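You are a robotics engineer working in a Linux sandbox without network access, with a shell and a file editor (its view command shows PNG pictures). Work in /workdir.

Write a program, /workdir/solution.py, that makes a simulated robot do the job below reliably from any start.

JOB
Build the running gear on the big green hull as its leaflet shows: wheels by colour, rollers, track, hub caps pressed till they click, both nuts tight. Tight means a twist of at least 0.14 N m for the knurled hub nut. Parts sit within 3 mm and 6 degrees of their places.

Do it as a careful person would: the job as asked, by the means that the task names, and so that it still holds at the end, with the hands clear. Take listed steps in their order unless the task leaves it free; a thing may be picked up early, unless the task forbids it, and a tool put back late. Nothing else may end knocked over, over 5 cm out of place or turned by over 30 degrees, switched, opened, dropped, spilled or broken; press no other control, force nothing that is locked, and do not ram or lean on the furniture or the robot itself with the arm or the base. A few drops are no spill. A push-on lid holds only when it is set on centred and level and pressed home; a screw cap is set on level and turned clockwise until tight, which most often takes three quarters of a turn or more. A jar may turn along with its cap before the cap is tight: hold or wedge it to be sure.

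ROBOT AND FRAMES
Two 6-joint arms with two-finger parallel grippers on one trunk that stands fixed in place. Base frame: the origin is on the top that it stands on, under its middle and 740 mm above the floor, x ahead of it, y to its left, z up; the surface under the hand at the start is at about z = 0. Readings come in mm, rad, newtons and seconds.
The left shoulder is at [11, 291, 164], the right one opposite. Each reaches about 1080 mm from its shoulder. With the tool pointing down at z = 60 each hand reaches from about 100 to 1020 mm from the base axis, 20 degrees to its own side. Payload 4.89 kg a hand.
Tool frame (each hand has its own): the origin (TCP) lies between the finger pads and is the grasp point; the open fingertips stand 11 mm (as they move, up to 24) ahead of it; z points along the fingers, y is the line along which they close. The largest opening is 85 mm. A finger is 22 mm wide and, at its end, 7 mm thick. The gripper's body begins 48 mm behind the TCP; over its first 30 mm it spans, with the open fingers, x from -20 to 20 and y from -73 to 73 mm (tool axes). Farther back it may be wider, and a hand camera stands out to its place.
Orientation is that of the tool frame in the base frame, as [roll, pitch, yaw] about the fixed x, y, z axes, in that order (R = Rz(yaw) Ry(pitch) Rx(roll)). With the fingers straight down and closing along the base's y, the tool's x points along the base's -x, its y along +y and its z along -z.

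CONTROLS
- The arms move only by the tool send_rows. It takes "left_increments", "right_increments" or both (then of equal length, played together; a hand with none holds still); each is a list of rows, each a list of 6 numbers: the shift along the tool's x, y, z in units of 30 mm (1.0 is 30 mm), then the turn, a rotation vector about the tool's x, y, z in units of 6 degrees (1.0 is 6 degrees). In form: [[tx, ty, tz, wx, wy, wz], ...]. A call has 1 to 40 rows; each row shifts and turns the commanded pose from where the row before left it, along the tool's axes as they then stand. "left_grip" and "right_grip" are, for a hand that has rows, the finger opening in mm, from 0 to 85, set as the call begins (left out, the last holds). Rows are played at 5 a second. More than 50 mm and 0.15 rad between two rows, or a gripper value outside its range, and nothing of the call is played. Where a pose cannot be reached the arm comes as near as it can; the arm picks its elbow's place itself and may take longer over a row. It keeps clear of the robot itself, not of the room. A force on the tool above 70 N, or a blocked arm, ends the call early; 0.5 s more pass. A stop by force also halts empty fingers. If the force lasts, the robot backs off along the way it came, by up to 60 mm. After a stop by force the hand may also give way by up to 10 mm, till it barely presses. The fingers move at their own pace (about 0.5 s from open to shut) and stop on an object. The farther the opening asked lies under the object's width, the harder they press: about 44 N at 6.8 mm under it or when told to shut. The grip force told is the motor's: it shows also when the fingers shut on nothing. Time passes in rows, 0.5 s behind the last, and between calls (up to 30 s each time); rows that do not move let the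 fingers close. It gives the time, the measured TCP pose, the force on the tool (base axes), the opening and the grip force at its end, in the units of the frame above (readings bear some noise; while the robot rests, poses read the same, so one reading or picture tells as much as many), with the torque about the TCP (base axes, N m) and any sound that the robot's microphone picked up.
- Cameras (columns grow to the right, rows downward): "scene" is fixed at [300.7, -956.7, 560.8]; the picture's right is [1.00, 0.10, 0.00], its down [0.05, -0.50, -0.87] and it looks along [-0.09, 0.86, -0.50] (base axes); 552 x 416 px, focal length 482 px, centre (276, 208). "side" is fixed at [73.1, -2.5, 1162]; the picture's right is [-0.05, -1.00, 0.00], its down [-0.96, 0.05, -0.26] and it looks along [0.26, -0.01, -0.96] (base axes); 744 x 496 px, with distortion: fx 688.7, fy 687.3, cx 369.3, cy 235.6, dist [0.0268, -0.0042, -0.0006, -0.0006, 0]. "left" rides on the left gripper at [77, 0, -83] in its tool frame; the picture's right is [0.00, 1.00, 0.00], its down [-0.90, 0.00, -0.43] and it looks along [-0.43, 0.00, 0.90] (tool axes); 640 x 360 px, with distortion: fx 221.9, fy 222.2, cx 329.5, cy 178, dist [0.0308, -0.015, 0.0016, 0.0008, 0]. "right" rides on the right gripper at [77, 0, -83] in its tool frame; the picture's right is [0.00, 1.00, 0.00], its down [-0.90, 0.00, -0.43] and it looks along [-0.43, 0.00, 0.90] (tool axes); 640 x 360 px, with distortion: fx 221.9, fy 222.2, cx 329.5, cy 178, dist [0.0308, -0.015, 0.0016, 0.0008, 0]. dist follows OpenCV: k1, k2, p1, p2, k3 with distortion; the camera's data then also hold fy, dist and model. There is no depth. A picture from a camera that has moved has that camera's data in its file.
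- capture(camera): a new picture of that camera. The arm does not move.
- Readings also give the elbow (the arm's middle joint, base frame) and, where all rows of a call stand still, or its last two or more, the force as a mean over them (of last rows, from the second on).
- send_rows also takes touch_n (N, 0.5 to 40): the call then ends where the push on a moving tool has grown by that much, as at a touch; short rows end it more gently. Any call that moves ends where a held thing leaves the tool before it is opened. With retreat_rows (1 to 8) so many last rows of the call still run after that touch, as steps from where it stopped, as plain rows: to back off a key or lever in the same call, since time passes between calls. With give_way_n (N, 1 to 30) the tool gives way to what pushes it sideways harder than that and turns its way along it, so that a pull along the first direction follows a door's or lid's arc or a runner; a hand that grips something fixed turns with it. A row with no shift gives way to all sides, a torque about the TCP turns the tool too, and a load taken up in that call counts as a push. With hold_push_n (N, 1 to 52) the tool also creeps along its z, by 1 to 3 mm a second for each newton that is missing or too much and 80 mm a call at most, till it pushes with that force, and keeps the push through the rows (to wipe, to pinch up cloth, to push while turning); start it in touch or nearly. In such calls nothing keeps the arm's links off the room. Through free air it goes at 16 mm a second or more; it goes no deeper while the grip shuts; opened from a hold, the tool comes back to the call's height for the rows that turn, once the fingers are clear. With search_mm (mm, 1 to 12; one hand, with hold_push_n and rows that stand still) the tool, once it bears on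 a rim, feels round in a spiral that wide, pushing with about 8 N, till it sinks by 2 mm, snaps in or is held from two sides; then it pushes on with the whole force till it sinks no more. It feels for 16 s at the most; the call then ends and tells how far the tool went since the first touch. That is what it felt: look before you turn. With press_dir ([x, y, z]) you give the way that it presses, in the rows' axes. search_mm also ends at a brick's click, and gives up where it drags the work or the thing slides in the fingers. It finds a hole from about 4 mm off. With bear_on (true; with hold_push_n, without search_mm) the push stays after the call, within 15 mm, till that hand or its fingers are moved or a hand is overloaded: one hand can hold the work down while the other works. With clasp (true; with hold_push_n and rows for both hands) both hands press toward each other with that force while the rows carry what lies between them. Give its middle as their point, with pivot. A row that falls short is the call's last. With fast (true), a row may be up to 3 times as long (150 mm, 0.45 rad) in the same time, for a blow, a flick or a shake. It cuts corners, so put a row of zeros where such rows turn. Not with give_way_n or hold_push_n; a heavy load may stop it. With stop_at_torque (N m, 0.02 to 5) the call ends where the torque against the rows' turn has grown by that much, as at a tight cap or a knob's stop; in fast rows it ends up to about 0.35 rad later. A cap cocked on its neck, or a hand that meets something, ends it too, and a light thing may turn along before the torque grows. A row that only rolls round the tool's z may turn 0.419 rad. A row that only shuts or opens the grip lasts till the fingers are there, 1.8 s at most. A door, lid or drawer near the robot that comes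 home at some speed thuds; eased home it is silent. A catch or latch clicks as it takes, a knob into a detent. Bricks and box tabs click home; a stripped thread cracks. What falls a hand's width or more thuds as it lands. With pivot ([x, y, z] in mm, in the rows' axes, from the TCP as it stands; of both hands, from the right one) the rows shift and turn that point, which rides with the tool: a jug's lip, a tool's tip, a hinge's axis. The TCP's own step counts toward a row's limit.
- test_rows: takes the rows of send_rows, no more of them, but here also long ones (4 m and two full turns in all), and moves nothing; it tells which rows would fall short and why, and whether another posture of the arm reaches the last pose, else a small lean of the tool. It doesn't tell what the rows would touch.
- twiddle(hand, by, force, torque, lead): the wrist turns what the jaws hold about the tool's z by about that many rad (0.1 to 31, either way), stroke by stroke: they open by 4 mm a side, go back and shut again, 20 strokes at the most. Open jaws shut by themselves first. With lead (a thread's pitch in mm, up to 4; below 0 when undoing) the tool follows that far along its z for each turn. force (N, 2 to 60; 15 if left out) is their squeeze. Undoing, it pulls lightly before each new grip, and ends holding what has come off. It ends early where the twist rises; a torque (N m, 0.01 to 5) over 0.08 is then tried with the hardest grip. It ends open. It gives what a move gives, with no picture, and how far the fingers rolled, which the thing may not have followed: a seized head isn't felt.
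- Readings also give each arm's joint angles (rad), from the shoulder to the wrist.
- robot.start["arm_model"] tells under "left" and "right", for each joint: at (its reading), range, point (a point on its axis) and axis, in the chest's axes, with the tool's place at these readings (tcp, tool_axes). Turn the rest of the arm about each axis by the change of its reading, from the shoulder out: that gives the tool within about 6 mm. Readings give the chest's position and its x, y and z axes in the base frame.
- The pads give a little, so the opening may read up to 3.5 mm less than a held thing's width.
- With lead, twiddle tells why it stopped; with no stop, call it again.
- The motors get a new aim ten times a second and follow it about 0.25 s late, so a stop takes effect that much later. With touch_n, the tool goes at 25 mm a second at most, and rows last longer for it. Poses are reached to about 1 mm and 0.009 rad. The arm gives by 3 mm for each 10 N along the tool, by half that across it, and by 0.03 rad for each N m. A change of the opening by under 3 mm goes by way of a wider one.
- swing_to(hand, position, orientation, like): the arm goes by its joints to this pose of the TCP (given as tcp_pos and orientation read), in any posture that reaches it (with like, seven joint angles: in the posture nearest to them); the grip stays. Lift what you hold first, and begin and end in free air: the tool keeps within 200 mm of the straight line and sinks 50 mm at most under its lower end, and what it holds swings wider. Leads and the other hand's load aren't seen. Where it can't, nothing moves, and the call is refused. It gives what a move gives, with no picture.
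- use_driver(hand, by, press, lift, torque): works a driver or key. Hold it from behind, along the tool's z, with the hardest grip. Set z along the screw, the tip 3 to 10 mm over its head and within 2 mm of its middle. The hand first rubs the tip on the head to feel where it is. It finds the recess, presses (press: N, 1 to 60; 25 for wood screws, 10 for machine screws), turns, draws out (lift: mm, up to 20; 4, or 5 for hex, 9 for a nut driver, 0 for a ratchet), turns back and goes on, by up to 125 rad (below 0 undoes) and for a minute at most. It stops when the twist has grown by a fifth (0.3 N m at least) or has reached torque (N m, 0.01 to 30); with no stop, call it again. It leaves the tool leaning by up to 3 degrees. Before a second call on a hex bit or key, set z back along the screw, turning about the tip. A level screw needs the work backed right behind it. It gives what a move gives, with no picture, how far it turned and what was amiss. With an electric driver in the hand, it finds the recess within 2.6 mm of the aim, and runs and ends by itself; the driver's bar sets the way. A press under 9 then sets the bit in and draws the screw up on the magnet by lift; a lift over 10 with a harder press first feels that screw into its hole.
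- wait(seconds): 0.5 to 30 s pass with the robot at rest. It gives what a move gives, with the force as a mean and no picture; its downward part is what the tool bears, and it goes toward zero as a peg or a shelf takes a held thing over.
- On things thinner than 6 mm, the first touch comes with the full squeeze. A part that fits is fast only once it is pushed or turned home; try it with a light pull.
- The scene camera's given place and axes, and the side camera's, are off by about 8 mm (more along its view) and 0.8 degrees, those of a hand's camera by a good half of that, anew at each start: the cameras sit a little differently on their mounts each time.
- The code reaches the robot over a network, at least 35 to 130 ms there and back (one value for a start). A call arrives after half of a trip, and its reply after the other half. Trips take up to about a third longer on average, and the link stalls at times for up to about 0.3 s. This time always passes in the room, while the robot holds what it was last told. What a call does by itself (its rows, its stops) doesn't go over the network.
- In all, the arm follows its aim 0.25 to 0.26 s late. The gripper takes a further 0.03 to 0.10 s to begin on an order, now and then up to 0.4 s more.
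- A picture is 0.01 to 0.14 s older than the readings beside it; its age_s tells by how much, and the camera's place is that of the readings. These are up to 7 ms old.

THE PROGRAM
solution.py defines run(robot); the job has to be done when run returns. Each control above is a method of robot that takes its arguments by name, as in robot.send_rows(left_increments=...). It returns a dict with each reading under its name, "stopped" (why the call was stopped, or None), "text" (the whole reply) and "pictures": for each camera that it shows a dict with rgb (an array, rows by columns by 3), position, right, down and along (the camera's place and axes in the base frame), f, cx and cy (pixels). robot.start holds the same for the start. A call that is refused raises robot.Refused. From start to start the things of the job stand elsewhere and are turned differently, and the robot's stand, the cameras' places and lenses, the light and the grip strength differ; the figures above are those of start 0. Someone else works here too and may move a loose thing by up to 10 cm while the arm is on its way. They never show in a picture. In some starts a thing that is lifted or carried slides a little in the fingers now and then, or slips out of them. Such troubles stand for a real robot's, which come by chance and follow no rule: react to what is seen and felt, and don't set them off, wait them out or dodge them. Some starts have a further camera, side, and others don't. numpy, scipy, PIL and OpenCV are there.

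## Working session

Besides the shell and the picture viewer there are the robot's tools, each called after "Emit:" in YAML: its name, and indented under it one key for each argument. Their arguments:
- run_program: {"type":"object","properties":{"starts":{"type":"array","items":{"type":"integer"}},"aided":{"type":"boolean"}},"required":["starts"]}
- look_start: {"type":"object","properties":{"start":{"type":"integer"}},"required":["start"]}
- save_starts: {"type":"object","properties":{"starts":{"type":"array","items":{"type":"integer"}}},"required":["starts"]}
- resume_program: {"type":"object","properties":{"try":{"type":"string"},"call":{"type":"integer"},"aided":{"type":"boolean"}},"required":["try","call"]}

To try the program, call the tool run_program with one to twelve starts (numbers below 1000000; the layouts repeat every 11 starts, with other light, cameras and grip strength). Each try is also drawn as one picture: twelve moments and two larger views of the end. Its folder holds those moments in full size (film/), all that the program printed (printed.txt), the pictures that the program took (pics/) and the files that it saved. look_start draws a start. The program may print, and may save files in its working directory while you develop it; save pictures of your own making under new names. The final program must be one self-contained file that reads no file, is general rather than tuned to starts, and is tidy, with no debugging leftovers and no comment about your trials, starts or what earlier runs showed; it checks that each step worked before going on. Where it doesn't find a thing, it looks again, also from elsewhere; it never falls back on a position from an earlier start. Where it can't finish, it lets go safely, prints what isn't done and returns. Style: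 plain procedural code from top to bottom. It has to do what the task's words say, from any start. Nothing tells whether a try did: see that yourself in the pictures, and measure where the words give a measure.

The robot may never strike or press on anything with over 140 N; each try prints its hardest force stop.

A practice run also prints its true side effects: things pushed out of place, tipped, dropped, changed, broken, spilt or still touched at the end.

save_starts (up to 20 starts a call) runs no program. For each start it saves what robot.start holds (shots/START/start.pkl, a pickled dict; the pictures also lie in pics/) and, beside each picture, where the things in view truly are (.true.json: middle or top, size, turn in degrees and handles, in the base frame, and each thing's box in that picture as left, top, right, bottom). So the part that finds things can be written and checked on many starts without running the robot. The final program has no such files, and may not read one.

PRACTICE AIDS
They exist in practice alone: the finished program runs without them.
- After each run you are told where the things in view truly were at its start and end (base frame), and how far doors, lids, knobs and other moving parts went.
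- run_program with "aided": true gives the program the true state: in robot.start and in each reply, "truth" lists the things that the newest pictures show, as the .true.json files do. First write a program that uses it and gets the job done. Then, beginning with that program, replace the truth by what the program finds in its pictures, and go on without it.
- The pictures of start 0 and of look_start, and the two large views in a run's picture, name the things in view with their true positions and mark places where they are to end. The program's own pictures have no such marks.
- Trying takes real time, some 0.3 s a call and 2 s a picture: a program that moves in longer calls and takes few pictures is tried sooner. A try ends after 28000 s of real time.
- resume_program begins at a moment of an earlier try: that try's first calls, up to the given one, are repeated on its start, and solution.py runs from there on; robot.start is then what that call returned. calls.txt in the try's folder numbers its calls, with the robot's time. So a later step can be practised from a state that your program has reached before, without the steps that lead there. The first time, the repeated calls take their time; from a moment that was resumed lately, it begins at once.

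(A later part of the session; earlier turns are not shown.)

View /workdir/runs/002_start1/pics/000_side.png

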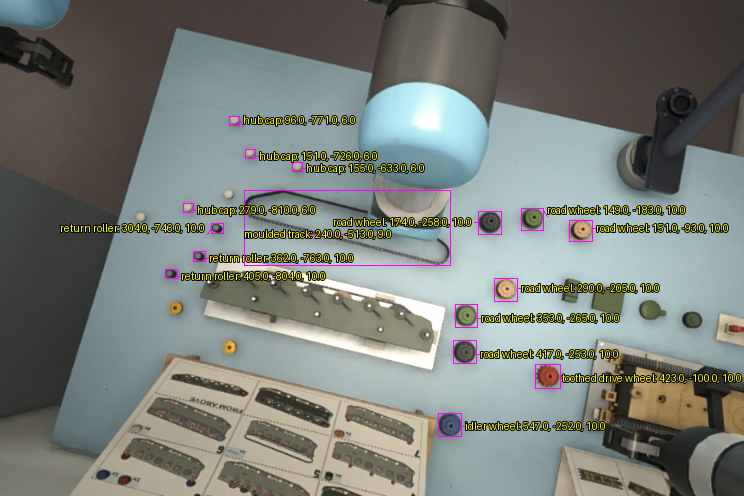

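```bash
cd /workdir; ls runs/003_start0 runs/003_start0/pics; cat runs/003_start0/calls.txt | cut -c1-200; cut -c1-400 runs/003_start0/printed.txt | head -40; python3 -c "
import cv2,glob,numpy as np
fs=sorted(glob.glob('runs/003_start0/pics/*right.png'))
print(fs)
"
```

```text
runs/003_start0:
calls.txt
film
film.png
pics
printed.txt
solution.py

runs/003_start0/pics:
000_left.json
000_left.png
000_right.json
000_right.png
000_scene.json
000_scene.png
000_side.json
000_side.png
004_right.json
004_right.png
006_right.json
006_right.png
009_right.json
009_right.png
011_right.json
011_right.png
013_right.json
013_right.png
015_right.json
015_right.png
018_right.json
018_right.png
020_right.json
020_right.png
022_right.json
022_right.png
1 1.8 s send_rows
2 2.0 s test_rows
3 3.5 s send_rows
4 3.6 s capture
5 4.6 s send_rows
6 4.6 s capture
7 5.6 s send_rows
8 5.6 s capture
9 7.0 s send_rows
10 7.1 s capture
11 8.4 s send_rows
12 8.5 s capture
13 9.7 s send_rows
14 9.7 s capture
15 10.9 s send_rows
16 11.0 s capture
17 12.1 s send_rows
18 12.2 s capture
19 13.5 s send_rows
20 13.6 s capture
dict_keys(['stopped', 'text', 'time', 'left_tcp_pos', 'left_orientation', 'left_ft_force', 'left_moment', 'left_finger_gap', 'left_grasp_force', 'left_joint angles', 'left_elbow', 'right_tcp_pos', 'right_orientation', 'right_ft_force', 'right_moment', 'right_finger_gap', 'right_grasp_force', 'right_joint angles', 'right_elbow', 'chest position', 'chest axes', 'truth', 'pictures', 'arm_model'])
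[450, 300, 380] None [449.9, 299.7, 378.9] []
time: 1.8
left_tcp_pos: [449.9, 299.7, 378.9]
left_orientation: [-3.136, 0.002, 3.142]
left_ft_force: [0.4, 0.0, 0.9]
left_moment: [-0.05, 0.0, -0.01]
left_finger_gap: 85.4
left_grasp_force: 0.0
left_joint angles: [-0.038, -0.25, 0.0, 1.705, 1.459, 1.566, -0.038]
left_elbow: [-44.0, 408.4, 573.8]
right_tcp_pos: [452.5, -331.7, 375.2]
right_orientation: [3.141, 0.0, 3.141]
right_ft_force: [0.2, -0.4, -0.3]
right_moment: [-0.03, -0.03, 0.0]
right_finger_gap: 85.3
right_grasp_force: 0.0
right_joint angles: [-0.119, -0.264, 0.0, 1.724, 1.461, 1.569, -0.119]
right_elbow: [-50.9, -402.3, 573.8]
left joints allow a turn about the tool's z of: [2.967, -2.967]
chest position: [-0.1, 0.2, 164.1]
chest axes: [[1.0, 0.0, 0.0], [0.0, 1.0, 0.0], [0.0, 0.0, 1.0]]
{'stopped': None, 'text': 'every row is in reach', 'every row is in reach': '', 'truth': [{'name': 'road wheel', 'centre': [337.0, 326.0, 10.0], 'size': [41.0, 41.0, 20.0], 'yaw': -165.0, 'tilt': 0, 'foot_top_z': [0.0, 20.0]}, {'name': 'road wheel', 'centre': [140.0, 126.0, 10.0], 'size': [41.0, 41.0, 20.0], 'yaw': -51.0, 'tilt': 0, 'foot_top_z': [0.0, 20.0]}, {'name': 'road wheel', 'centre': [432
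[450, -130, 380] None [451.4, -130.6, 378.4] []
[520, -130, 400] None [520.6, -129.9, 400.7] []
[560, -60, 380] None [558.2, -58.8, 381.4] []
[560, -200, 380] None [560.1, -200.5, 379.0] []
[450, -130, 300] None [448.1, -130.8, 298.7] []
[380, -30, 250] None [381.4, -27.9, 250.9] []
[380, -130, 250] None [379.7, -130.9, 250.2] []
[380, -230, 250] None [380.2, -231.6, 249.3] []
[300, -130, 250] None [299.8, -130.8, 253.1] []
taken
['runs/003_start0/pics/000_right.png', 'runs/003_start0/pics/004_right.png', 'runs/003_start0/pics/006_right.png', 'runs/003_start0/pics/009_right.png', 'runs/003_start0/pics/011_right.png', 'runs/003_start0/pics/013_right.png', 'runs/003_start0/pics/015_right.png', 'runs/003_start0/pics/018_right.png', 'runs/003_start0/pics/020_right.png', 'runs/003_start0/pics/022_right.png']
```

```bash
cd /workdir; cat > mont.py <<'EOF'
import cv2,sys,numpy as np
# usage: mont.py out cols scale rot files...
out,cols,sc,rot=sys.argv[1],int(sys.argv[2]),float(sys.argv[3]),int(sys.argv[4])
ims=[]
for f in sys.argv[5:]:
    im=cv2.imread(f)
    if rot: im=im[::-1,::-1].copy()
    im=cv2.resize(im,None,fx=sc,fy=sc,interpolation=cv2.INTER_CUBIC if sc>1 else cv2.INTER_AREA)
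    cv2.putText(im,f.split('/')[-1][:-4],(4,14),0,0.5,(0,255,255),1)
    ims.append(im)
h=max(i.shape[0] for i in ims);w=max(i.shape[1] for i in ims)
ims=[cv2.copyMakeBorder(i,0,h-i.shape[0],0,w-i.shape[1],0) for i in ims]
while len(ims)%cols: ims.append(ims[0]*0)
cv2.imwrite(out,np.vstack([np.hstack(ims[i:i+cols]) for i in range(0,len(ims),cols)]))
EOF
P=runs/003_start0/pics; python3 mont.py v/a.png 1 2.2 1 $P/009_right.png $P/011_right.png; python3 mont.py v/b.png 2 1.4 1 $P/004_right.png $P/013_right.png $P/015_right.png $P/018_right.png $P/020_right.png $P/022_right.png
```

```text
(no output)
```

View /workdir/v/a.png

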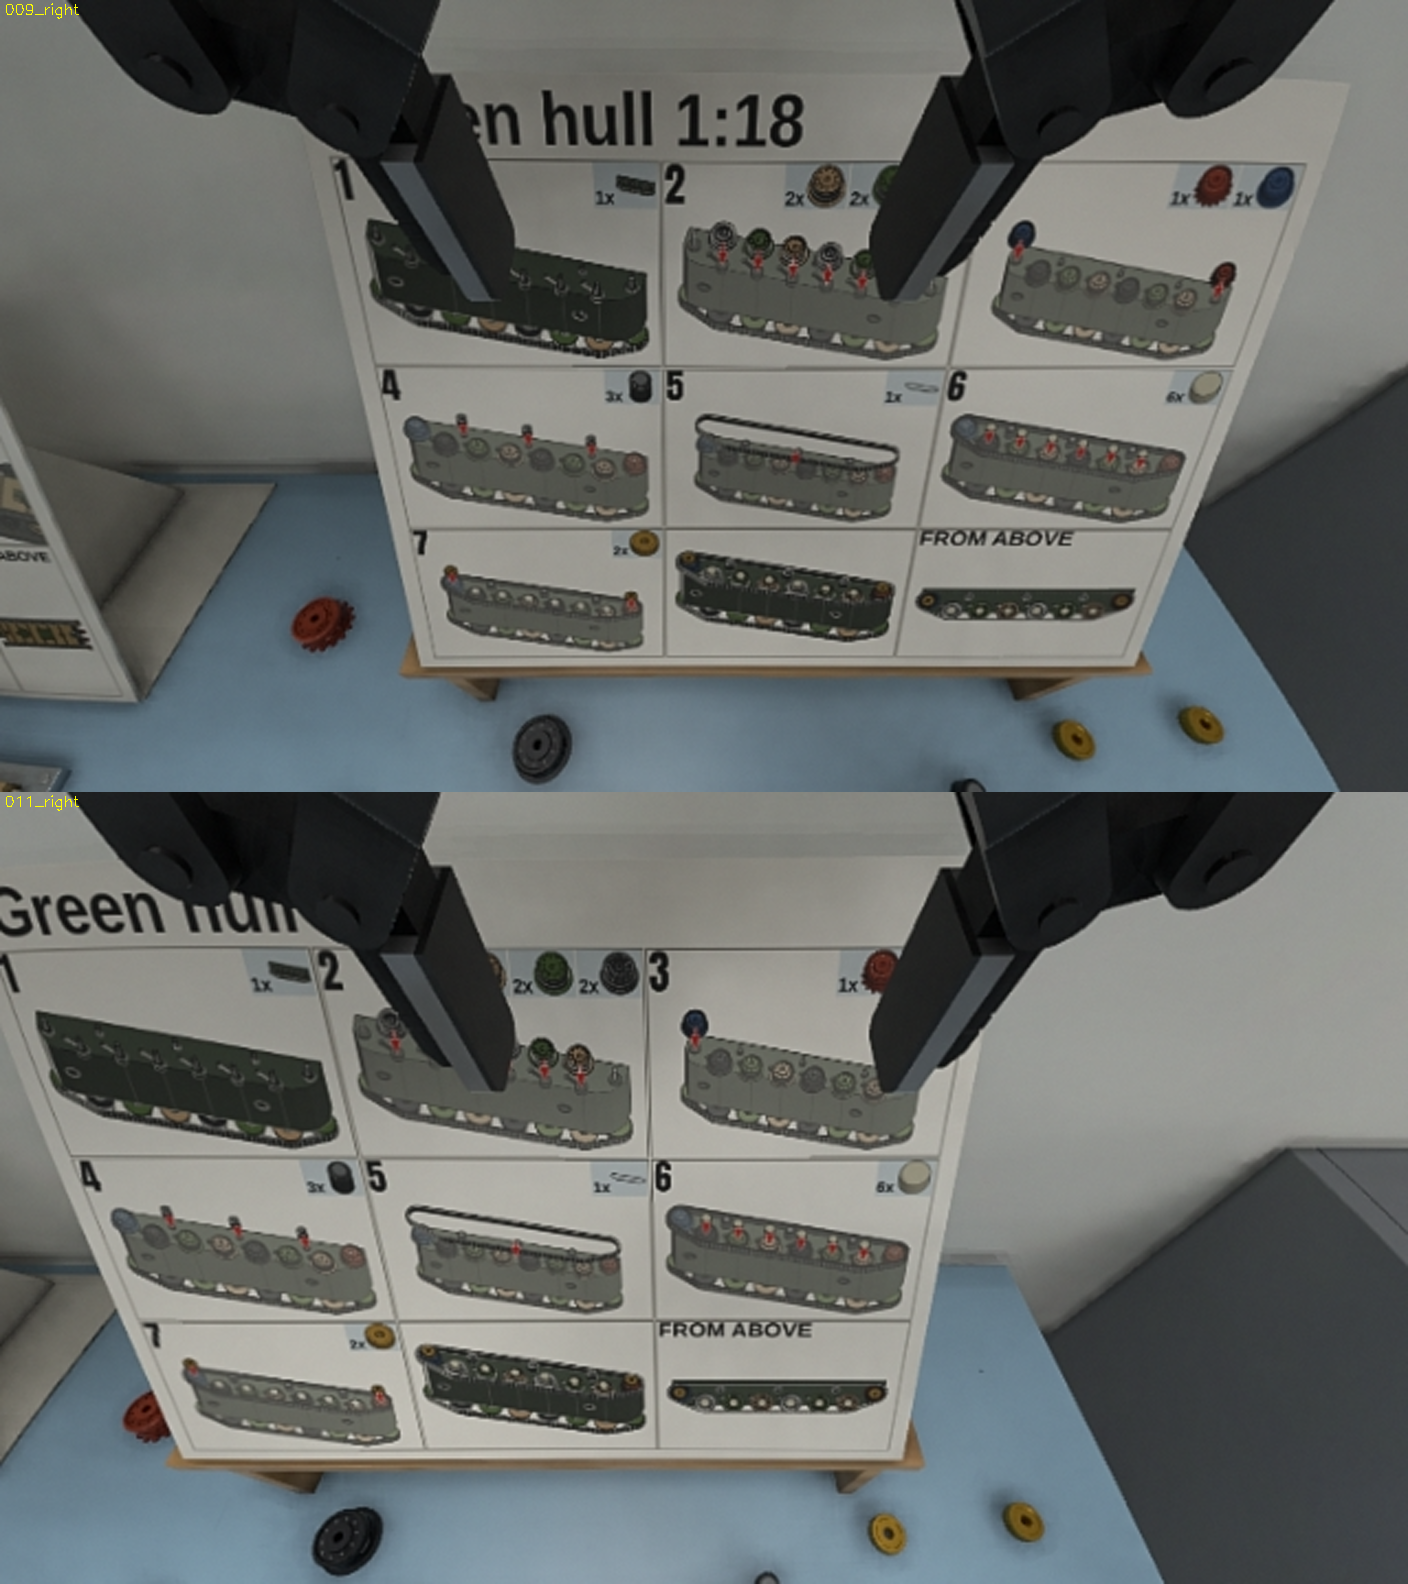

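View /workdir/v/b.png

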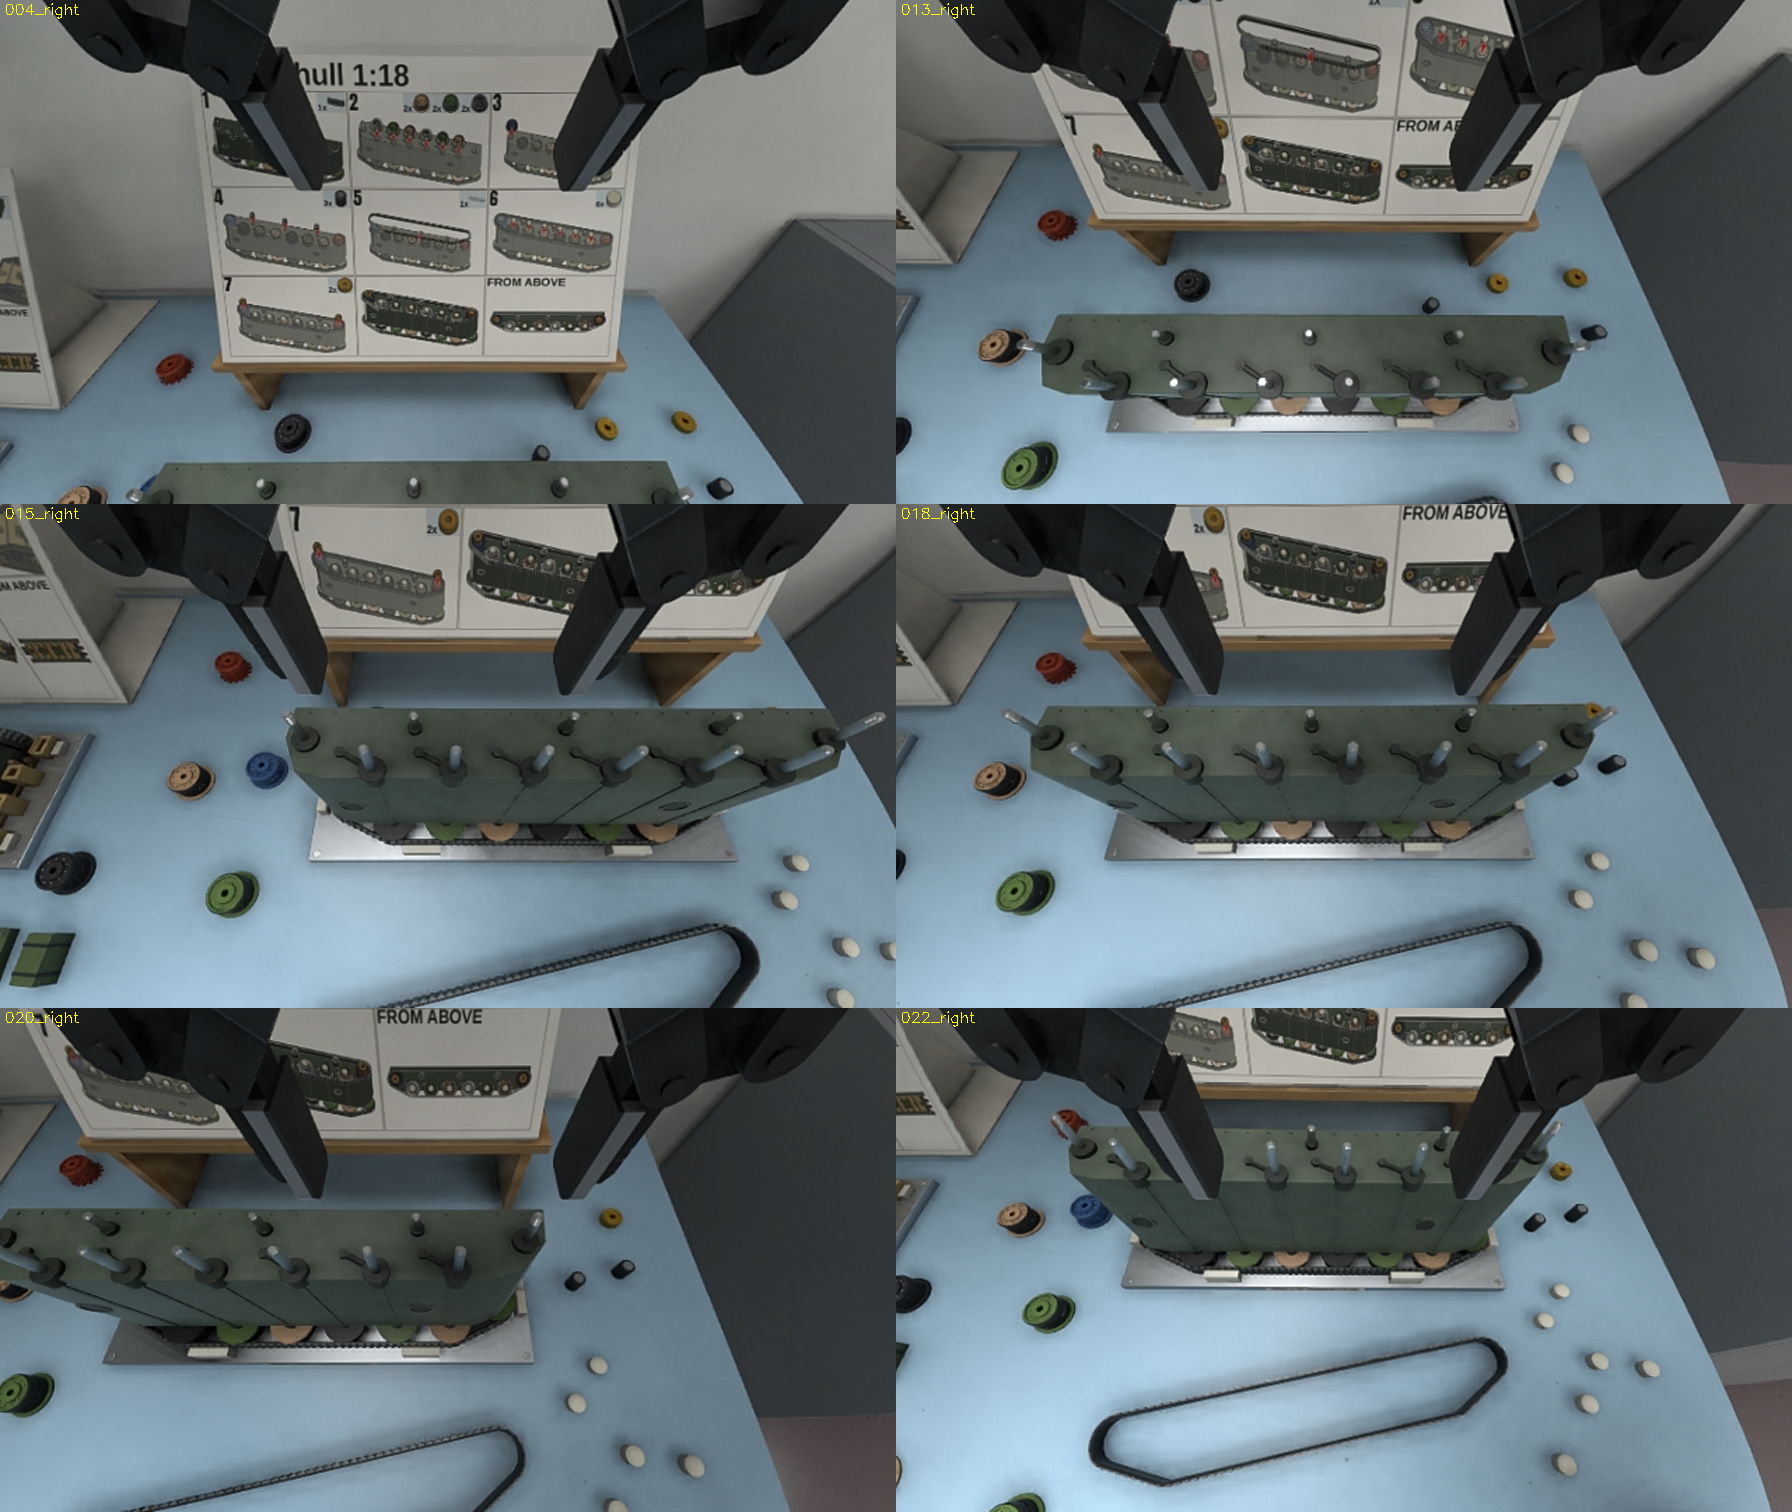

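```bash
cd /workdir; python3 -c "
import pickle,cv2,scipy,numpy
print(cv2.__version__,scipy.__version__,numpy.__version__,hasattr(cv2,'SIFT_create'))
for i in range(11):
  s=pickle.load(open('shots/%d/start.pkl'%i,'rb'))
  p=s['pictures']['right'];print(p['f'],p['fy'],p['cx'],p['cy'],p['dist'],p['age_s'])
"
mkdir -p dev; cat > dev/base.py <<'EOF'
import numpy as np, cv2, pickle
from scipy.spatial.transform import Rotation as Rot

def pose(r, h):
    return np.array(r[h+'_tcp_pos'], float), Rot.from_euler('xyz', r[h+'_orientation']).as_matrix()

def down(yaw=0., pitch=0., roll=0.):
    return Rot.from_euler('xyz', [roll, pitch, yaw], degrees=True).as_matrix() @ np.diag([-1., 1, -1])

def rows_to(p0, R0, p1, R1, step=40, ang=0.12):
    rv = Rot.from_matrix(R0.T @ R1).as_rotvec()
    n = int(max(1, np.ceil(np.linalg.norm(p1-p0)/step), np.ceil(np.linalg.norm(rv)/ang)))
    rows = []; R = R0
    for i in range(n):
        rows.append([*(R.T @ (p1-p0)/n/30), *(np.degrees(rv)/n/6)])
        R = R @ Rot.from_rotvec(rv/n).as_matrix()
    return [[float(v) for v in r] for r in rows]

class Arm:
    def __init__(s, robot, h='right'):
        s.robot = robot; s.h = h; s.r = robot.start; s.p, s.R = pose(s.r, h); s.log = []
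    def err(s):
        p, R = pose(s.r, s.h)
        return np.round(p - s.p, 1), np.round(Rot.from_matrix(R @ s.R.T).as_rotvec()*1000, 1)
    def go(s, p, R=None, grip=None, still=0, step=40, quiet=False, **k):
        p = np.array(p, float); R = s.R if R is None else R
        rows = rows_to(s.p, s.R, p, R, step) + [[0.]*6]*still
        k[s.h+'_increments'] = rows
        if grip is not None: k[s.h+'_grip'] = grip
        s.r = s.robot.send_rows(**k)
        s.p, s.R = p, R
        if not quiet: s.show('go')
        return s.r
    def show(s, w=''):
        r = s.r; h = s.h
        print(w, r['time'], np.round(s.p, 1), 'err', *s.err(), 'F', r[h+'_ft_force'], 'M', r[h+'_moment'], 'gap', r[h+'_finger_gap'], r[h+'_grasp_force'], r['stopped'], {k: v for k, v in r.items() if not k.startswith(('left', 'right', 'chest', 'truth', 'pict', 'text', 'time', 'stopped', 'arm_m'))})
    def sync(s):
        s.p, s.R = pose(s.r, s.h)
    def wait(s, t=0.5):
        s.r = s.robot.wait(seconds=t); s.show('wait')
    def shot(s, tag='', cam=None):
        c = s.robot.capture(camera=cam or s.h)
        s.log.append(dict(tag=tag, pic=c['pictures'][cam or s.h], r={k: v for k, v in s.r.items() if k not in ('pictures', 'truth')}, c={k: v for k, v in c.items() if k not in ('pictures',)}))
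    def save(s):
        pickle.dump(s.log, open('log.pkl', 'wb'))
EOF
cat dev/base.py > solution.py; cat >> solution.py <<'EOF'

def run(robot):
    L = Arm(robot, 'left'); A = Arm(robot)
    L.go([300, 600, 400], down())
    A.go([450, -130, 380], down(0, -25)); A.wait(); A.wait(); A.wait(1); A.wait(3)
    A.shot()
    print(A.log[-1]['c'].keys())
    views = [([450,-130,300],0,0,0),([420,-130,280],40,0,0),([420,-130,280],-40,0,0),([400,-60,260],-85,0,0),([400,-200,260],85,0,0),([420,-130,260],0,0,20),([420,-130,260],0,0,-20),([420,-130,260],0,20,0),
             ([420,20,215],0,10,0),([420,-80,215],0,10,0),([420,-180,215],0,10,0),([420,-280,215],0,10,0),
             ([350,-60,180],0,-50,0),([350,-200,180],0,-50,0),([350,-130,260],0,0,0),
             ([260,-117,200],0,20,0),([260,-117,160],10,20,0),
             ([318,162,150],0,0,0),([318,162,50],0,0,0),([328,162,45],0,25,0),([290,162,30],0,-30,0),([318,162,150],0,0,0),
             ([445,160,60],0,0,0),([432,238,60],0,0,0),([337,326,60],0,0,0),([450,200,250],0,0,0),([591,237,150],0,0,0),([591,237,50],0,0,0),([400,200,300],0,0,0),
             ([400,-400,300],0,0,0),([440,-410,60],0,0,0),([500,-390,50],0,0,0),([330,-380,50],0,0,0),([330,-380,200],0,0,0)]
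    for p, yaw, pitch, roll in views:
        A.go(p, down(yaw, pitch, roll), still=2); A.wait(0.5); A.shot()
    A.save()
EOF
```

```text
4.12.0 1.16.1 2.3.5 True
221.9 222.2 329.5 178.0 [ 0.0308 -0.015   0.0016  0.0008  0.    ] 0.099
221.9 222.2 329.5 178.0 [ 0.0308 -0.015   0.0016  0.0008  0.    ] 0.128
221.9 222.2 329.5 178.0 [ 0.0308 -0.015   0.0016  0.0008  0.    ] 0.089
221.9 222.2 329.5 178.0 [ 0.0308 -0.015   0.0016  0.0008  0.    ] 0.036
221.9 222.2 329.5 178.0 [ 0.0308 -0.015   0.0016  0.0008  0.    ] 0.096
221.9 222.2 329.5 178.0 [ 0.0308 -0.015   0.0016  0.0008  0.    ] 0.046
221.9 222.2 329.5 178.0 [ 0.0308 -0.015   0.0016  0.0008  0.    ] 0.033
221.9 222.2 329.5 178.0 [ 0.0308 -0.015   0.0016  0.0008  0.    ] 0.108
221.9 222.2 329.5 178.0 [ 0.0308 -0.015   0.0016  0.0008  0.    ] 0.079
221.9 222.2 329.5 178.0 [ 0.0308 -0.015   0.0016  0.0008  0.    ] 0.022
221.9 222.2 329.5 178.0 [ 0.0308 -0.015   0.0016  0.0008  0.    ] 0.112
```

Emit:
run_program:
  starts: [0]

```text
start 0: the program ran to its end; ended at 126 s after 109 calls; force stops 0; side effects: none; picture: runs/004_start0/film.png
truly, at the start (base frame, mm): road wheel middle [337.0, 326.0, 10.0], turned -165.0 degrees; road wheel middle [140.0, 126.0, 10.0], turned -51.0 degrees; road wheel middle [432.0, 238.0, 10.0], turned 128.0 degrees; road wheel middle [507.0, 42.0, 10.0], turned 69.0 degrees; road wheel middle [318.0, 162.0, 10.0], turned -13.0 degrees; road wheel middle [165.0, 268.0, 10.0], turned 171.0 degrees; idler wheel middle [445.0, 160.0, 10.0], turned 135.0 degrees; toothed drive wheel middle [591.0, 237.0, 10.0], turned -69.0 degrees; return roller middle [480.0, -253.0, 10.0], turned -127.0 degrees; return roller middle [448.0, -438.0, 10.0], turned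 99.0 degrees; return roller middle [433.0, -383.0, 10.0], turned 131.0 degrees; moulded track middle [226.0, -117.0, 9.0], turned -78.0 degrees; hub cap middle [182.0, -340.0, 6.0], turned -177.0 degrees; hub cap middle [231.0, -378.0, 6.0], turned -57.0 degrees; hub cap middle [270.0, -403.0, 6.0], turned -145.0 degrees; hub cap middle [312.0, -361.0, 6.0], turned -91.0 degrees
truly, at the end (base frame, mm): road wheel middle [337.0, 326.0, 10.0], turned -165.0 degrees; road wheel middle [140.0, 126.0, 10.0], turned -51.0 degrees; road wheel middle [432.0, 238.0, 10.0], turned 128.0 degrees; road wheel middle [507.0, 42.0, 10.0], turned 69.0 degrees; road wheel middle [318.0, 162.0, 10.0], turned -13.0 degrees; road wheel middle [165.0, 268.0, 10.0], turned 171.0 degrees; idler wheel middle [445.0, 160.0, 10.0], turned 135.0 degrees; toothed drive wheel middle [589.0, 317.0, 10.0], turned -71.0 degrees; return roller middle [480.0, -253.0, 10.0], turned -127.0 degrees; return roller middle [448.0, -438.0, 10.0], turned 99.0 degrees; return roller middle [433.0, -383.0, 10.0], turned 131.0 degrees; moulded track middle [226.0, -117.0, 9.0], turned -78.0 degrees; hub cap middle [182.0, -340.0, 6.0], turned -177.0 degrees; hub cap middle [231.0, -378.0, 6.0], turned -57.0 degrees; hub cap middle [270.0, -403.0, 6.0], turned -145.0 degrees; hub cap middle [312.0, -361.0, 6.0], turned -91.0 degrees
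 [591. 237.  50.] err [ 17.6 -11.4  10.9] [ 10.6 -14.   -1.5] F [0.4, 0.4, 0.4] M [-0.01, 0.01, 0.0] gap 85.3 0.1 None {'the right forearm leant on something, up to 52 N': '', 'hardest press of base, trunk or arm so far': '59 N'}
go 107.7 [400. 200. 300.] err [ 14.1 -13.6   0. ] [ 0.4 -2.  -5.6] F [0.7, -0.1, -0.4] M [-0.01, -0.02, -0.03] gap 85.3 0.1 None {'the right forearm leant on something, up to 44 N': '', 'hardest press of base, trunk or arm so far': '59 N'}
wait 108.8 [400. 200. 300.] err [ 14.3 -13.6  -0.2] [ 0.4 -2.  -5.6] F [0.3, -0.2, 0.1] M [-0.01, -0.02, 0.01] gap 85.3 0.0 None {'hardest press of base, trunk or arm so far': '59 N'}
go 112.8 [ 400. -400.  300.] err [ 16.6 -16.3   0.1] [ 1.6 -2.  -5.6] F [0.4, 0.5, 0.0] M [0.0, -0.01, 0.0] gap 85.3 0.1 None {'hardest press of base, trunk or arm so far': '59 N'}
wait 113.9 [ 400. -400.  300.] err [ 16.7 -16.3   0.2] [ 0.4 -2.  -5.6] F [-0.3, 0.0, 0.0] M [0.0, -0.02, -0.04] gap 85.3 0.0 None {'hardest press of base, trunk or arm so far': '59 N'}
go 116.3 [ 440. -410.   60.] err [ 13.8 -15.7   0.7] [ 0.4 -2.  -3.6] F [-0.4, 0.7, -0.1] M [-0.02, -0.02, -0.01] gap 85.3 0.1 None {'hardest press of base, trunk or arm so far': '59 N'}
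wait 117.4 [ 440. -410.   60.] err [ 13.8 -15.8   0.7] [ 0.4 -2.  -5.6] F [-0.6, -0.8, -0.5] M [0.02, 0.03, 0.03] gap 85.3 0.2 None {'hardest press of base, trunk or arm so far': '59 N'}
go 118.8 [ 500. -390.   50.] err [ 14.1 -15.    0.1] [ 0.4 -2.  -3.6] F [0.5, -0.2, 0.5] M [0.05, 0.0, 0.02] gap 85.3 0.0 None {'hardest press of base, trunk or arm so far': '59 N'}
wait 119.9 [ 500. -390.   50.] err [ 14.1 -15.1   0.1] [ 0.4 -2.  -3.6] F [0.6, 0.0, -0.4] M [0.0, 0.02, 0.0] gap 85.3 0.1 None {'hardest press of base, trunk or arm so far': '59 N'}
go 121.9 [ 330. -380.   50.] err [ 15.3 -14.1   1.4] [ 0.4 -2.  -3.6] F [-1.0, 0.1, 0.4] M [0.02, 0.03, 0.04] gap 85.3 0.0 None {'hardest press of base, trunk or arm so far': '59 N'}
wait 123.0 [ 330. -380.   50.] err [ 15.4 -14.1   1.4] [ 0.4 -2.  -5.6] F [0.0, -0.2, -0.3] M [0.01, 0.04, -0.01] gap 85.3 0.0 None {'hardest press of base, trunk or arm so far': '59 N'}
go 124.8 [ 330. -380.  200.] err [ 16.  -13.    0.7] [ 0.4 -2.  -5.6] F [-0.2, 0.9, 0.4] M [0.01, 0.0, -0.01] gap 85.3 0.1 None {'hardest press of base, trunk or arm so far': '59 N'}
wait 125.8 [ 330. -380.  200.] err [ 16.  -13.    0.8] [ 0.4 -2.  -5.6] F [0.9, -0.1, -0.8] M [0.02, -0.01, 0.01] gap 85.3 0.0 None {'hardest press of base, trunk or arm so far': '59 N'}
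```

```bash
cd /workdir; sed -e 's/F \[.*gap/gap/' runs/004_start0/printed.txt | cut -c1-230 | head -70; ls runs/004_start0
```

```text
go 3.6 [300. 600. 400.] err [-1.  -0.2  0.8] [-3.6 -4.   0.4] gap 85.4 0.0 None {}
go 5.4 [ 450. -130.  380.] err [ 1.1 -0.1 -1.3] [-1.4  1.3 -4.3] gap 85.3 0.0 None {}
wait 6.5 [ 450. -130.  380.] err [ 1.1 -0.4 -1. ] [ 1.4  0.3 -2.9] gap 85.3 0.0 None {}
wait 7.5 [ 450. -130.  380.] err [ 1.1 -0.4 -1.1] [ 1.4  0.3 -2.9] gap 85.3 0.1 None {}
wait 9.1 [ 450. -130.  380.] err [ 1.1 -0.4 -1.1] [ 1.4  0.3 -2.9] gap 85.3 0.0 None {}
wait 12.6 [ 450. -130.  380.] err [ 1.1 -0.4 -1.1] [ 1.4  0.3 -2.9] gap 85.3 0.1 None {}
dict_keys(['stopped', 'text', 'taken'])
go 14.5 [ 450. -130.  300.] err [ 2.4  0.1 -0.8] [ 1.6 -2.  -1.6] gap 85.3 0.1 None {}
wait 15.5 [ 450. -130.  300.] err [ 2.4  0.1 -0.6] [ 1.6 -2.  -1.6] gap 85.3 0.0 None {}
go 17.8 [ 420. -130.  280.] err [0.2 0.3 0.5] [ 3.1 -1.3 -1.5] gap 85.3 0.0 None {}
wait 18.8 [ 420. -130.  280.] err [0.3 0.3 0.5] [ 3.1 -1.3 -1.5] gap 85.3 0.0 None {}
go 22.2 [ 420. -130.  280.] err [0.4 0.3 0.1] [-3.  -2.7  3.5] gap 85.3 0.0 None {}
wait 23.3 [ 420. -130.  280.] err [0.4 0.3 0.1] [-3.  -2.7  3.5] gap 85.3 0.0 None {}
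go 25.7 [400. -60. 260.] err [-0.1  0.3  0.4] [-4.1  1.2 -1.1] gap 85.3 0.1 None {}
wait 26.8 [400. -60. 260.] err [-0.1  0.2  0.4] [-2.1  1.4 -1.1] gap 85.3 0.0 None {}
go 32.8 [ 400. -200.  260.] err [-0.5 -0.3  0. ] [ 1.9 -1.8 -2.9] gap 85.3 0.0 None {}
wait 33.9 [ 400. -200.  260.] err [-0.5 -0.2  0. ] [ 1.9 -1.8 -2.9] gap 85.3 0.0 None {}
go 37.5 [ 420. -130.  260.] err [0.7 0.  0.1] [-1.5  0.  -1.6] gap 85.3 0.0 None {}
wait 38.6 [ 420. -130.  260.] err [0.7 0.  0.1] [-1.5  0.  -1.6] gap 85.3 0.0 None {}
go 40.8 [ 420. -130.  260.] err [0.  0.2 0.9] [-3.5 -4.   5.6] gap 85.3 0.0 None {}
wait 41.9 [ 420. -130.  260.] err [0.  0.2 0.9] [-1.5 -4.   5.6] gap 85.3 0.0 None {}
go 44.2 [ 420. -130.  260.] err [-0.1  0.   0.2] [-0.4 -0.1  0.5] gap 85.3 0.0 None {}
wait 45.2 [ 420. -130.  260.] err [-0.1  0.   0.1] [-1.5 -0.1  1. ] gap 85.3 0.0 None {}
go 47.0 [420.  20. 215.] err [-0.7  1.7 -0.1] [0.4 3.5 1.5] gap 85.3 0.0 None {}
wait 48.1 [420.  20. 215.] err [-0.7  1.6 -0.1] [0.4 1.5 1.5] gap 85.3 0.1 None {}
go 49.7 [420. -80. 215.] err [ 0.1  1.5 -0.9] [0.4 1.5 1.5] gap 85.3 0.1 None {}
wait 50.8 [420. -80. 215.] err [ 0.2  1.6 -0.9] [0.4 1.5 1.5] gap 85.3 0.1 None {}
go 52.4 [ 420. -180.  215.] err [ 0.5  0.2 -1.6] [-0.6 -0.5  1.7] gap 85.3 0.1 None {}
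wait 53.5 [ 420. -180.  215.] err [ 0.5  0.3 -1.6] [-0.6 -0.5  1.7] gap 85.3 0.0 None {}
go 55.1 [ 420. -280.  215.] err [-0.3  0.8  0.6] [-0.6 -0.5  1.7] gap 85.3 0.0 None {}
wait 56.2 [ 420. -280.  215.] err [-0.3  0.9  0.6] [-0.6 -0.5  1.7] gap 85.3 0.1 None {}
go 59.0 [350. -60. 180.] err [ 1.2 -0.1  0.2] [-2.3 -2.3  0.8] gap 85.3 0.0 None {}
wait 60.1 [350. -60. 180.] err [ 1.3 -0.1  0.1] [-3.6 -2.3 -0.7] gap 85.3 0.1 None {}
go 61.9 [ 350. -200.  180.] err [0.3 0.8 1.7] [-3.6 -2.3 -0.7] gap 85.3 0.1 None {}
wait 63.0 [ 350. -200.  180.] err [0.4 0.8 1.7] [-3.6 -2.3 -0.7] gap 85.3 0.1 None {}
go 65.6 [ 350. -130.  260.] err [-0.2  0.1 -0.2] [-0.6 -3.   1.6] gap 85.3 0.0 None {}
wait 66.7 [ 350. -130.  260.] err [-0.1  0.1 -0.3] [-0.6 -3.   1.6] gap 85.3 0.0 None {}
go 68.3 [ 260. -117.  200.] err [ 0.6  1.6 -0.4] [-1.5 -5.1  2.1] gap 85.3 0.1 None {}
wait 69.4 [ 260. -117.  200.] err [ 0.7  1.5 -0.4] [-1.5 -5.1  2.1] gap 85.3 0.0 None {}
go 70.8 [ 260. -117.  160.] err [0.1 0.4 0.7] [-1.1 -2.3 -4.4] gap 85.3 0.0 None {}
wait 71.8 [ 260. -117.  160.] err [0.1 0.5 0.8] [-1.1 -2.3 -4.4] gap 85.3 0.0 None {}
go 74.5 [318. 162. 150.] err [ 0.7  0.6 -2. ] [ 0.4 -2.  -1.6] gap 85.3 0.1 None {}
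wait 75.5 [318. 162. 150.] err [ 0.8  0.5 -1.9] [ 0.4 -2.  -1.6] gap 85.3 0.1 None {}
go 77.2 [318. 162.  50.] err [-1.2  0.8 -0.2] [ 0.4 -2.  -1.6] gap 85.3 0.0 None {}
wait 78.2 [318. 162.  50.] err [-1.2  0.8 -0.1] [ 0.4 -2.  -1.6] gap 85.3 0.0 None {}
go 80.0 [328. 162.  45.] err [ 0.1  0.6 -0.4] [-0.4  1.7  0.6] gap 85.3 0.0 None {}
wait 81.1 [328. 162.  45.] err [ 0.1  0.7 -0.4] [-0.4 -0.3 -0.4] gap 85.3 0.0 None {}
go 83.8 [290. 162.  30.] err [ 0.3  0.4 -0.8] [-0.4 -3.4 -1.8] gap 85.3 0.2 None {}
wait 84.8 [290. 162.  30.] err [ 0.4  0.3 -1. ] [-0.4 -1.4 -1.8] gap 85.3 0.0 None {}
go 86.8 [318. 162. 150.] err [-1.1 -0.3 -0.5] [ 0.4 -2.  -5.6] gap 85.3 0.1 None {}
wait 87.9 [318. 162. 150.] err [-1.1 -0.2 -0.6] [ 0.4 -2.  -5.6] gap 85.3 0.0 None {}
go 89.7 [445. 160.  60.] err [-0.3  1.2 -1.4] [ 0.4 -2.  -5.6] gap 85.3 0.1 None {}
wait 90.8 [445. 160.  60.] err [-0.4  1.3 -1.2] [ 0.4 -2.  -5.6] gap 85.3 0.0 None {}
go 92.2 [432. 238.  60.] err [-0.3 -0.1  0.8] [ 0.4 -2.  -5.6] gap 85.3 0.0 None {}
wait 93.3 [432. 238.  60.] err [-0.3 -0.2  0.8] [ 0.4 -2.  -5.6] gap 85.3 0.1 None {}
go 94.7 [337. 326.  60.] err [ 16.8 -15.5   0.6] [ 0.4 -4.  -3.6] gap 85.3 0.1 None {}
wait 95.8 [337. 326.  60.] err [ 17.1 -15.7   0.6] [ 0.4 -2.  -5.6] gap 85.3 0.0 None {}
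go 98.2 [450. 200. 250.] err [ 16.1 -16.4  -0.7] [ 0.4 -2.  -5.6] gap 85.3 0.1 None {}
wait 99.3 [450. 200. 250.] err [ 16.  -16.3  -0.8] [ 0.4 -2.  -5.6] gap 85.3 0.2 None {}
go 101.3 [591. 237. 150.] err [ 17.1 -14.8  -1.2] [ 0.4 -2.  -5.6] gap 85.3 0.1 None {}
wait 102.4 [591. 237. 150.] err [ 17.  -14.7  -1.1] [ 0.4 -2.  -5.6] gap 85.3 0.0 None {}
go 104.0 [591. 237.  50.] err [ 16.8 -10.5  12.9] [ 12.6 -16.   -0.5] gap 85.3 0.1 None {'the right forearm leant on something, up to 59 N': '', 'hardest press of base, trunk or arm so far': '59 N'}
wait 105.1 [591. 237.  50.] err [ 17.6 -11.4  10.9] [ 10.6 -14.   -1.5] gap 85.3 0.1 None {'the right forearm leant on something, up to 52 N': '', 'hardest press of base, trunk or arm so far': '59 N'}
go 107.7 [400. 200. 300.] err [ 14.1 -13.6   0. ] [ 0.4 -2.  -5.6] gap 85.3 0.1 None {'the right forearm leant on something, up to 44 N': '', 'hardest press of base, trunk or arm so far': '59 N'}
wait 108.8 [400. 200. 300.] err [ 14.3 -13.6  -0.2] [ 0.4 -2.  -5.6] gap 85.3 0.0 None {'hardest press of base, trunk or arm so far': '59 N'}
go 112.8 [ 400. -400.  300.] err [ 16.6 -16.3   0.1] [ 1.6 -2.  -5.6] gap 85.3 0.1 None {'hardest press of base, trunk or arm so far': '59 N'}
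wait 113.9 [ 400. -400.  300.] err [ 16.7 -16.3   0.2] [ 0.4 -2.  -5.6] gap 85.3 0.0 None {'hardest press of base, trunk or arm so far': '59 N'}
go 116.3 [ 440. -410.   60.] err [ 13.8 -15.7   0.7] [ 0.4 -2.  -3.6] gap 85.3 0.1 None {'hardest press of base, trunk or arm so far': '59 N'}
wait 117.4 [ 440. -410.   60.] err [ 13.8 -15.8   0.7] [ 0.4 -2.  -5.6] gap 85.3 0.2 None {'hardest press of base, trunk or arm so far': '59 N'}
go 118.8 [ 500. -390.   50.] err [ 14.1 -15.    0.1] [ 0.4 -2.  -3.6] gap 85.3 0.0 None {'hardest press of base, trunk or arm so far': '59 N'}
calls.txt
film
film.png
log.pkl
pics
printed.txt
solution.py
```

View /workdir/runs/004_start0/film.png

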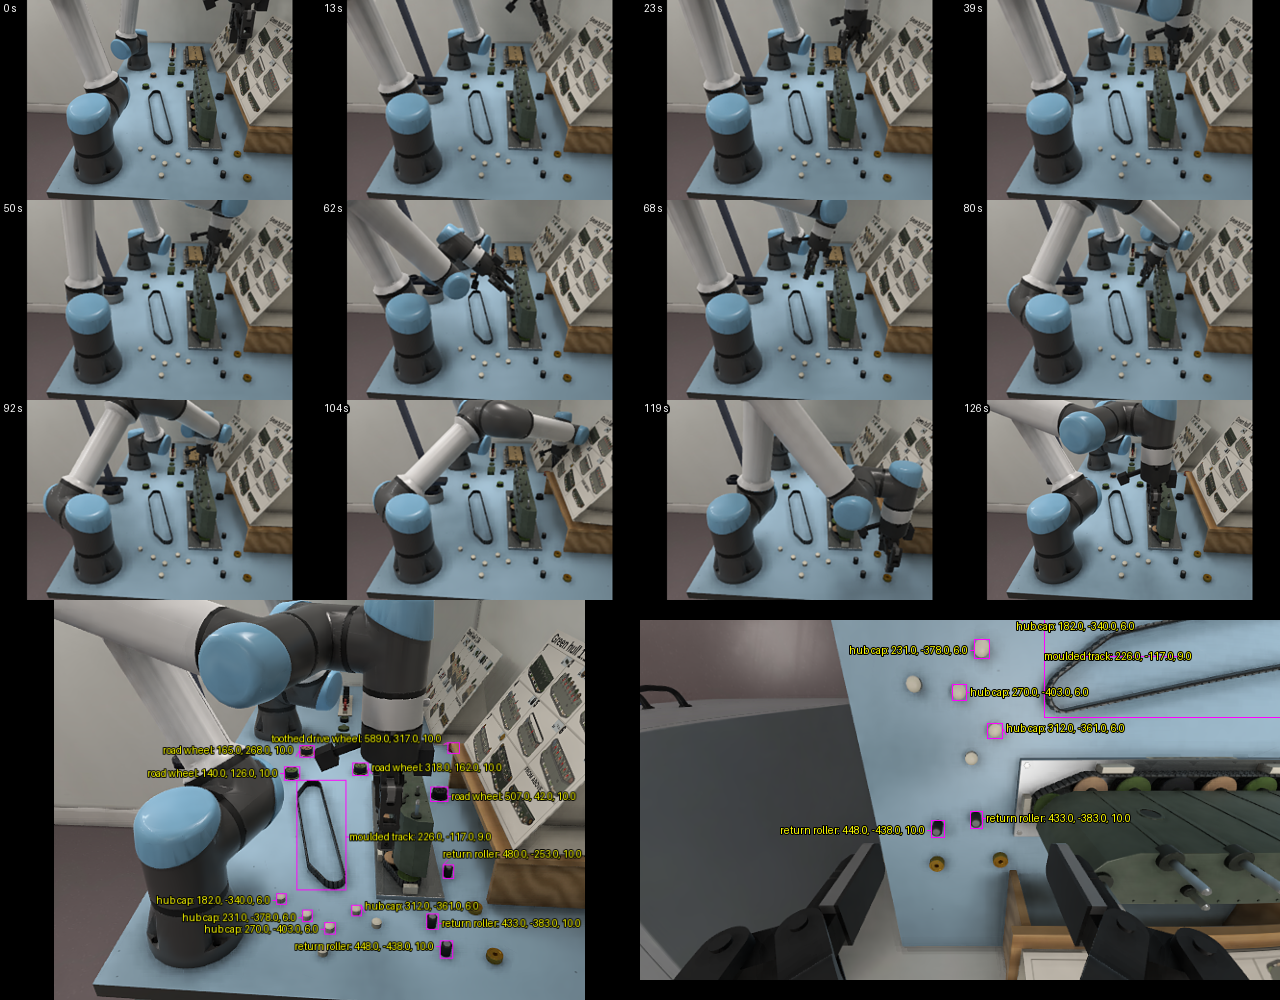

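```bash
cd /workdir; python3 -c "
import pickle,cv2
L=pickle.load(open('runs/004_start0/log.pkl','rb'))
import os; os.makedirs('v/r4',exist_ok=True)
for i,l in enumerate(L): cv2.imwrite('v/r4/%02d.png'%i,l['pic']['rgb'][:,:,::-1])
print(len(L)); print(L[3]['pic'].keys(), L[3]['c'])
"; python3 mont.py v/a.png 2 1.5 1 v/r4/{09,10,12,13,14,17}.png;  python3 mont.py v/b.png 2 1.5 1 v/r4/{19,20,21,23,31,32,33,28}.png
```

```text
35
dict_keys(['position', 'right', 'down', 'along', 'f', 'cx', 'cy', 'fy', 'dist', 'model', 'age_s', 'rgb']) {'stopped': None, 'text': 'taken', 'taken': ''}
```

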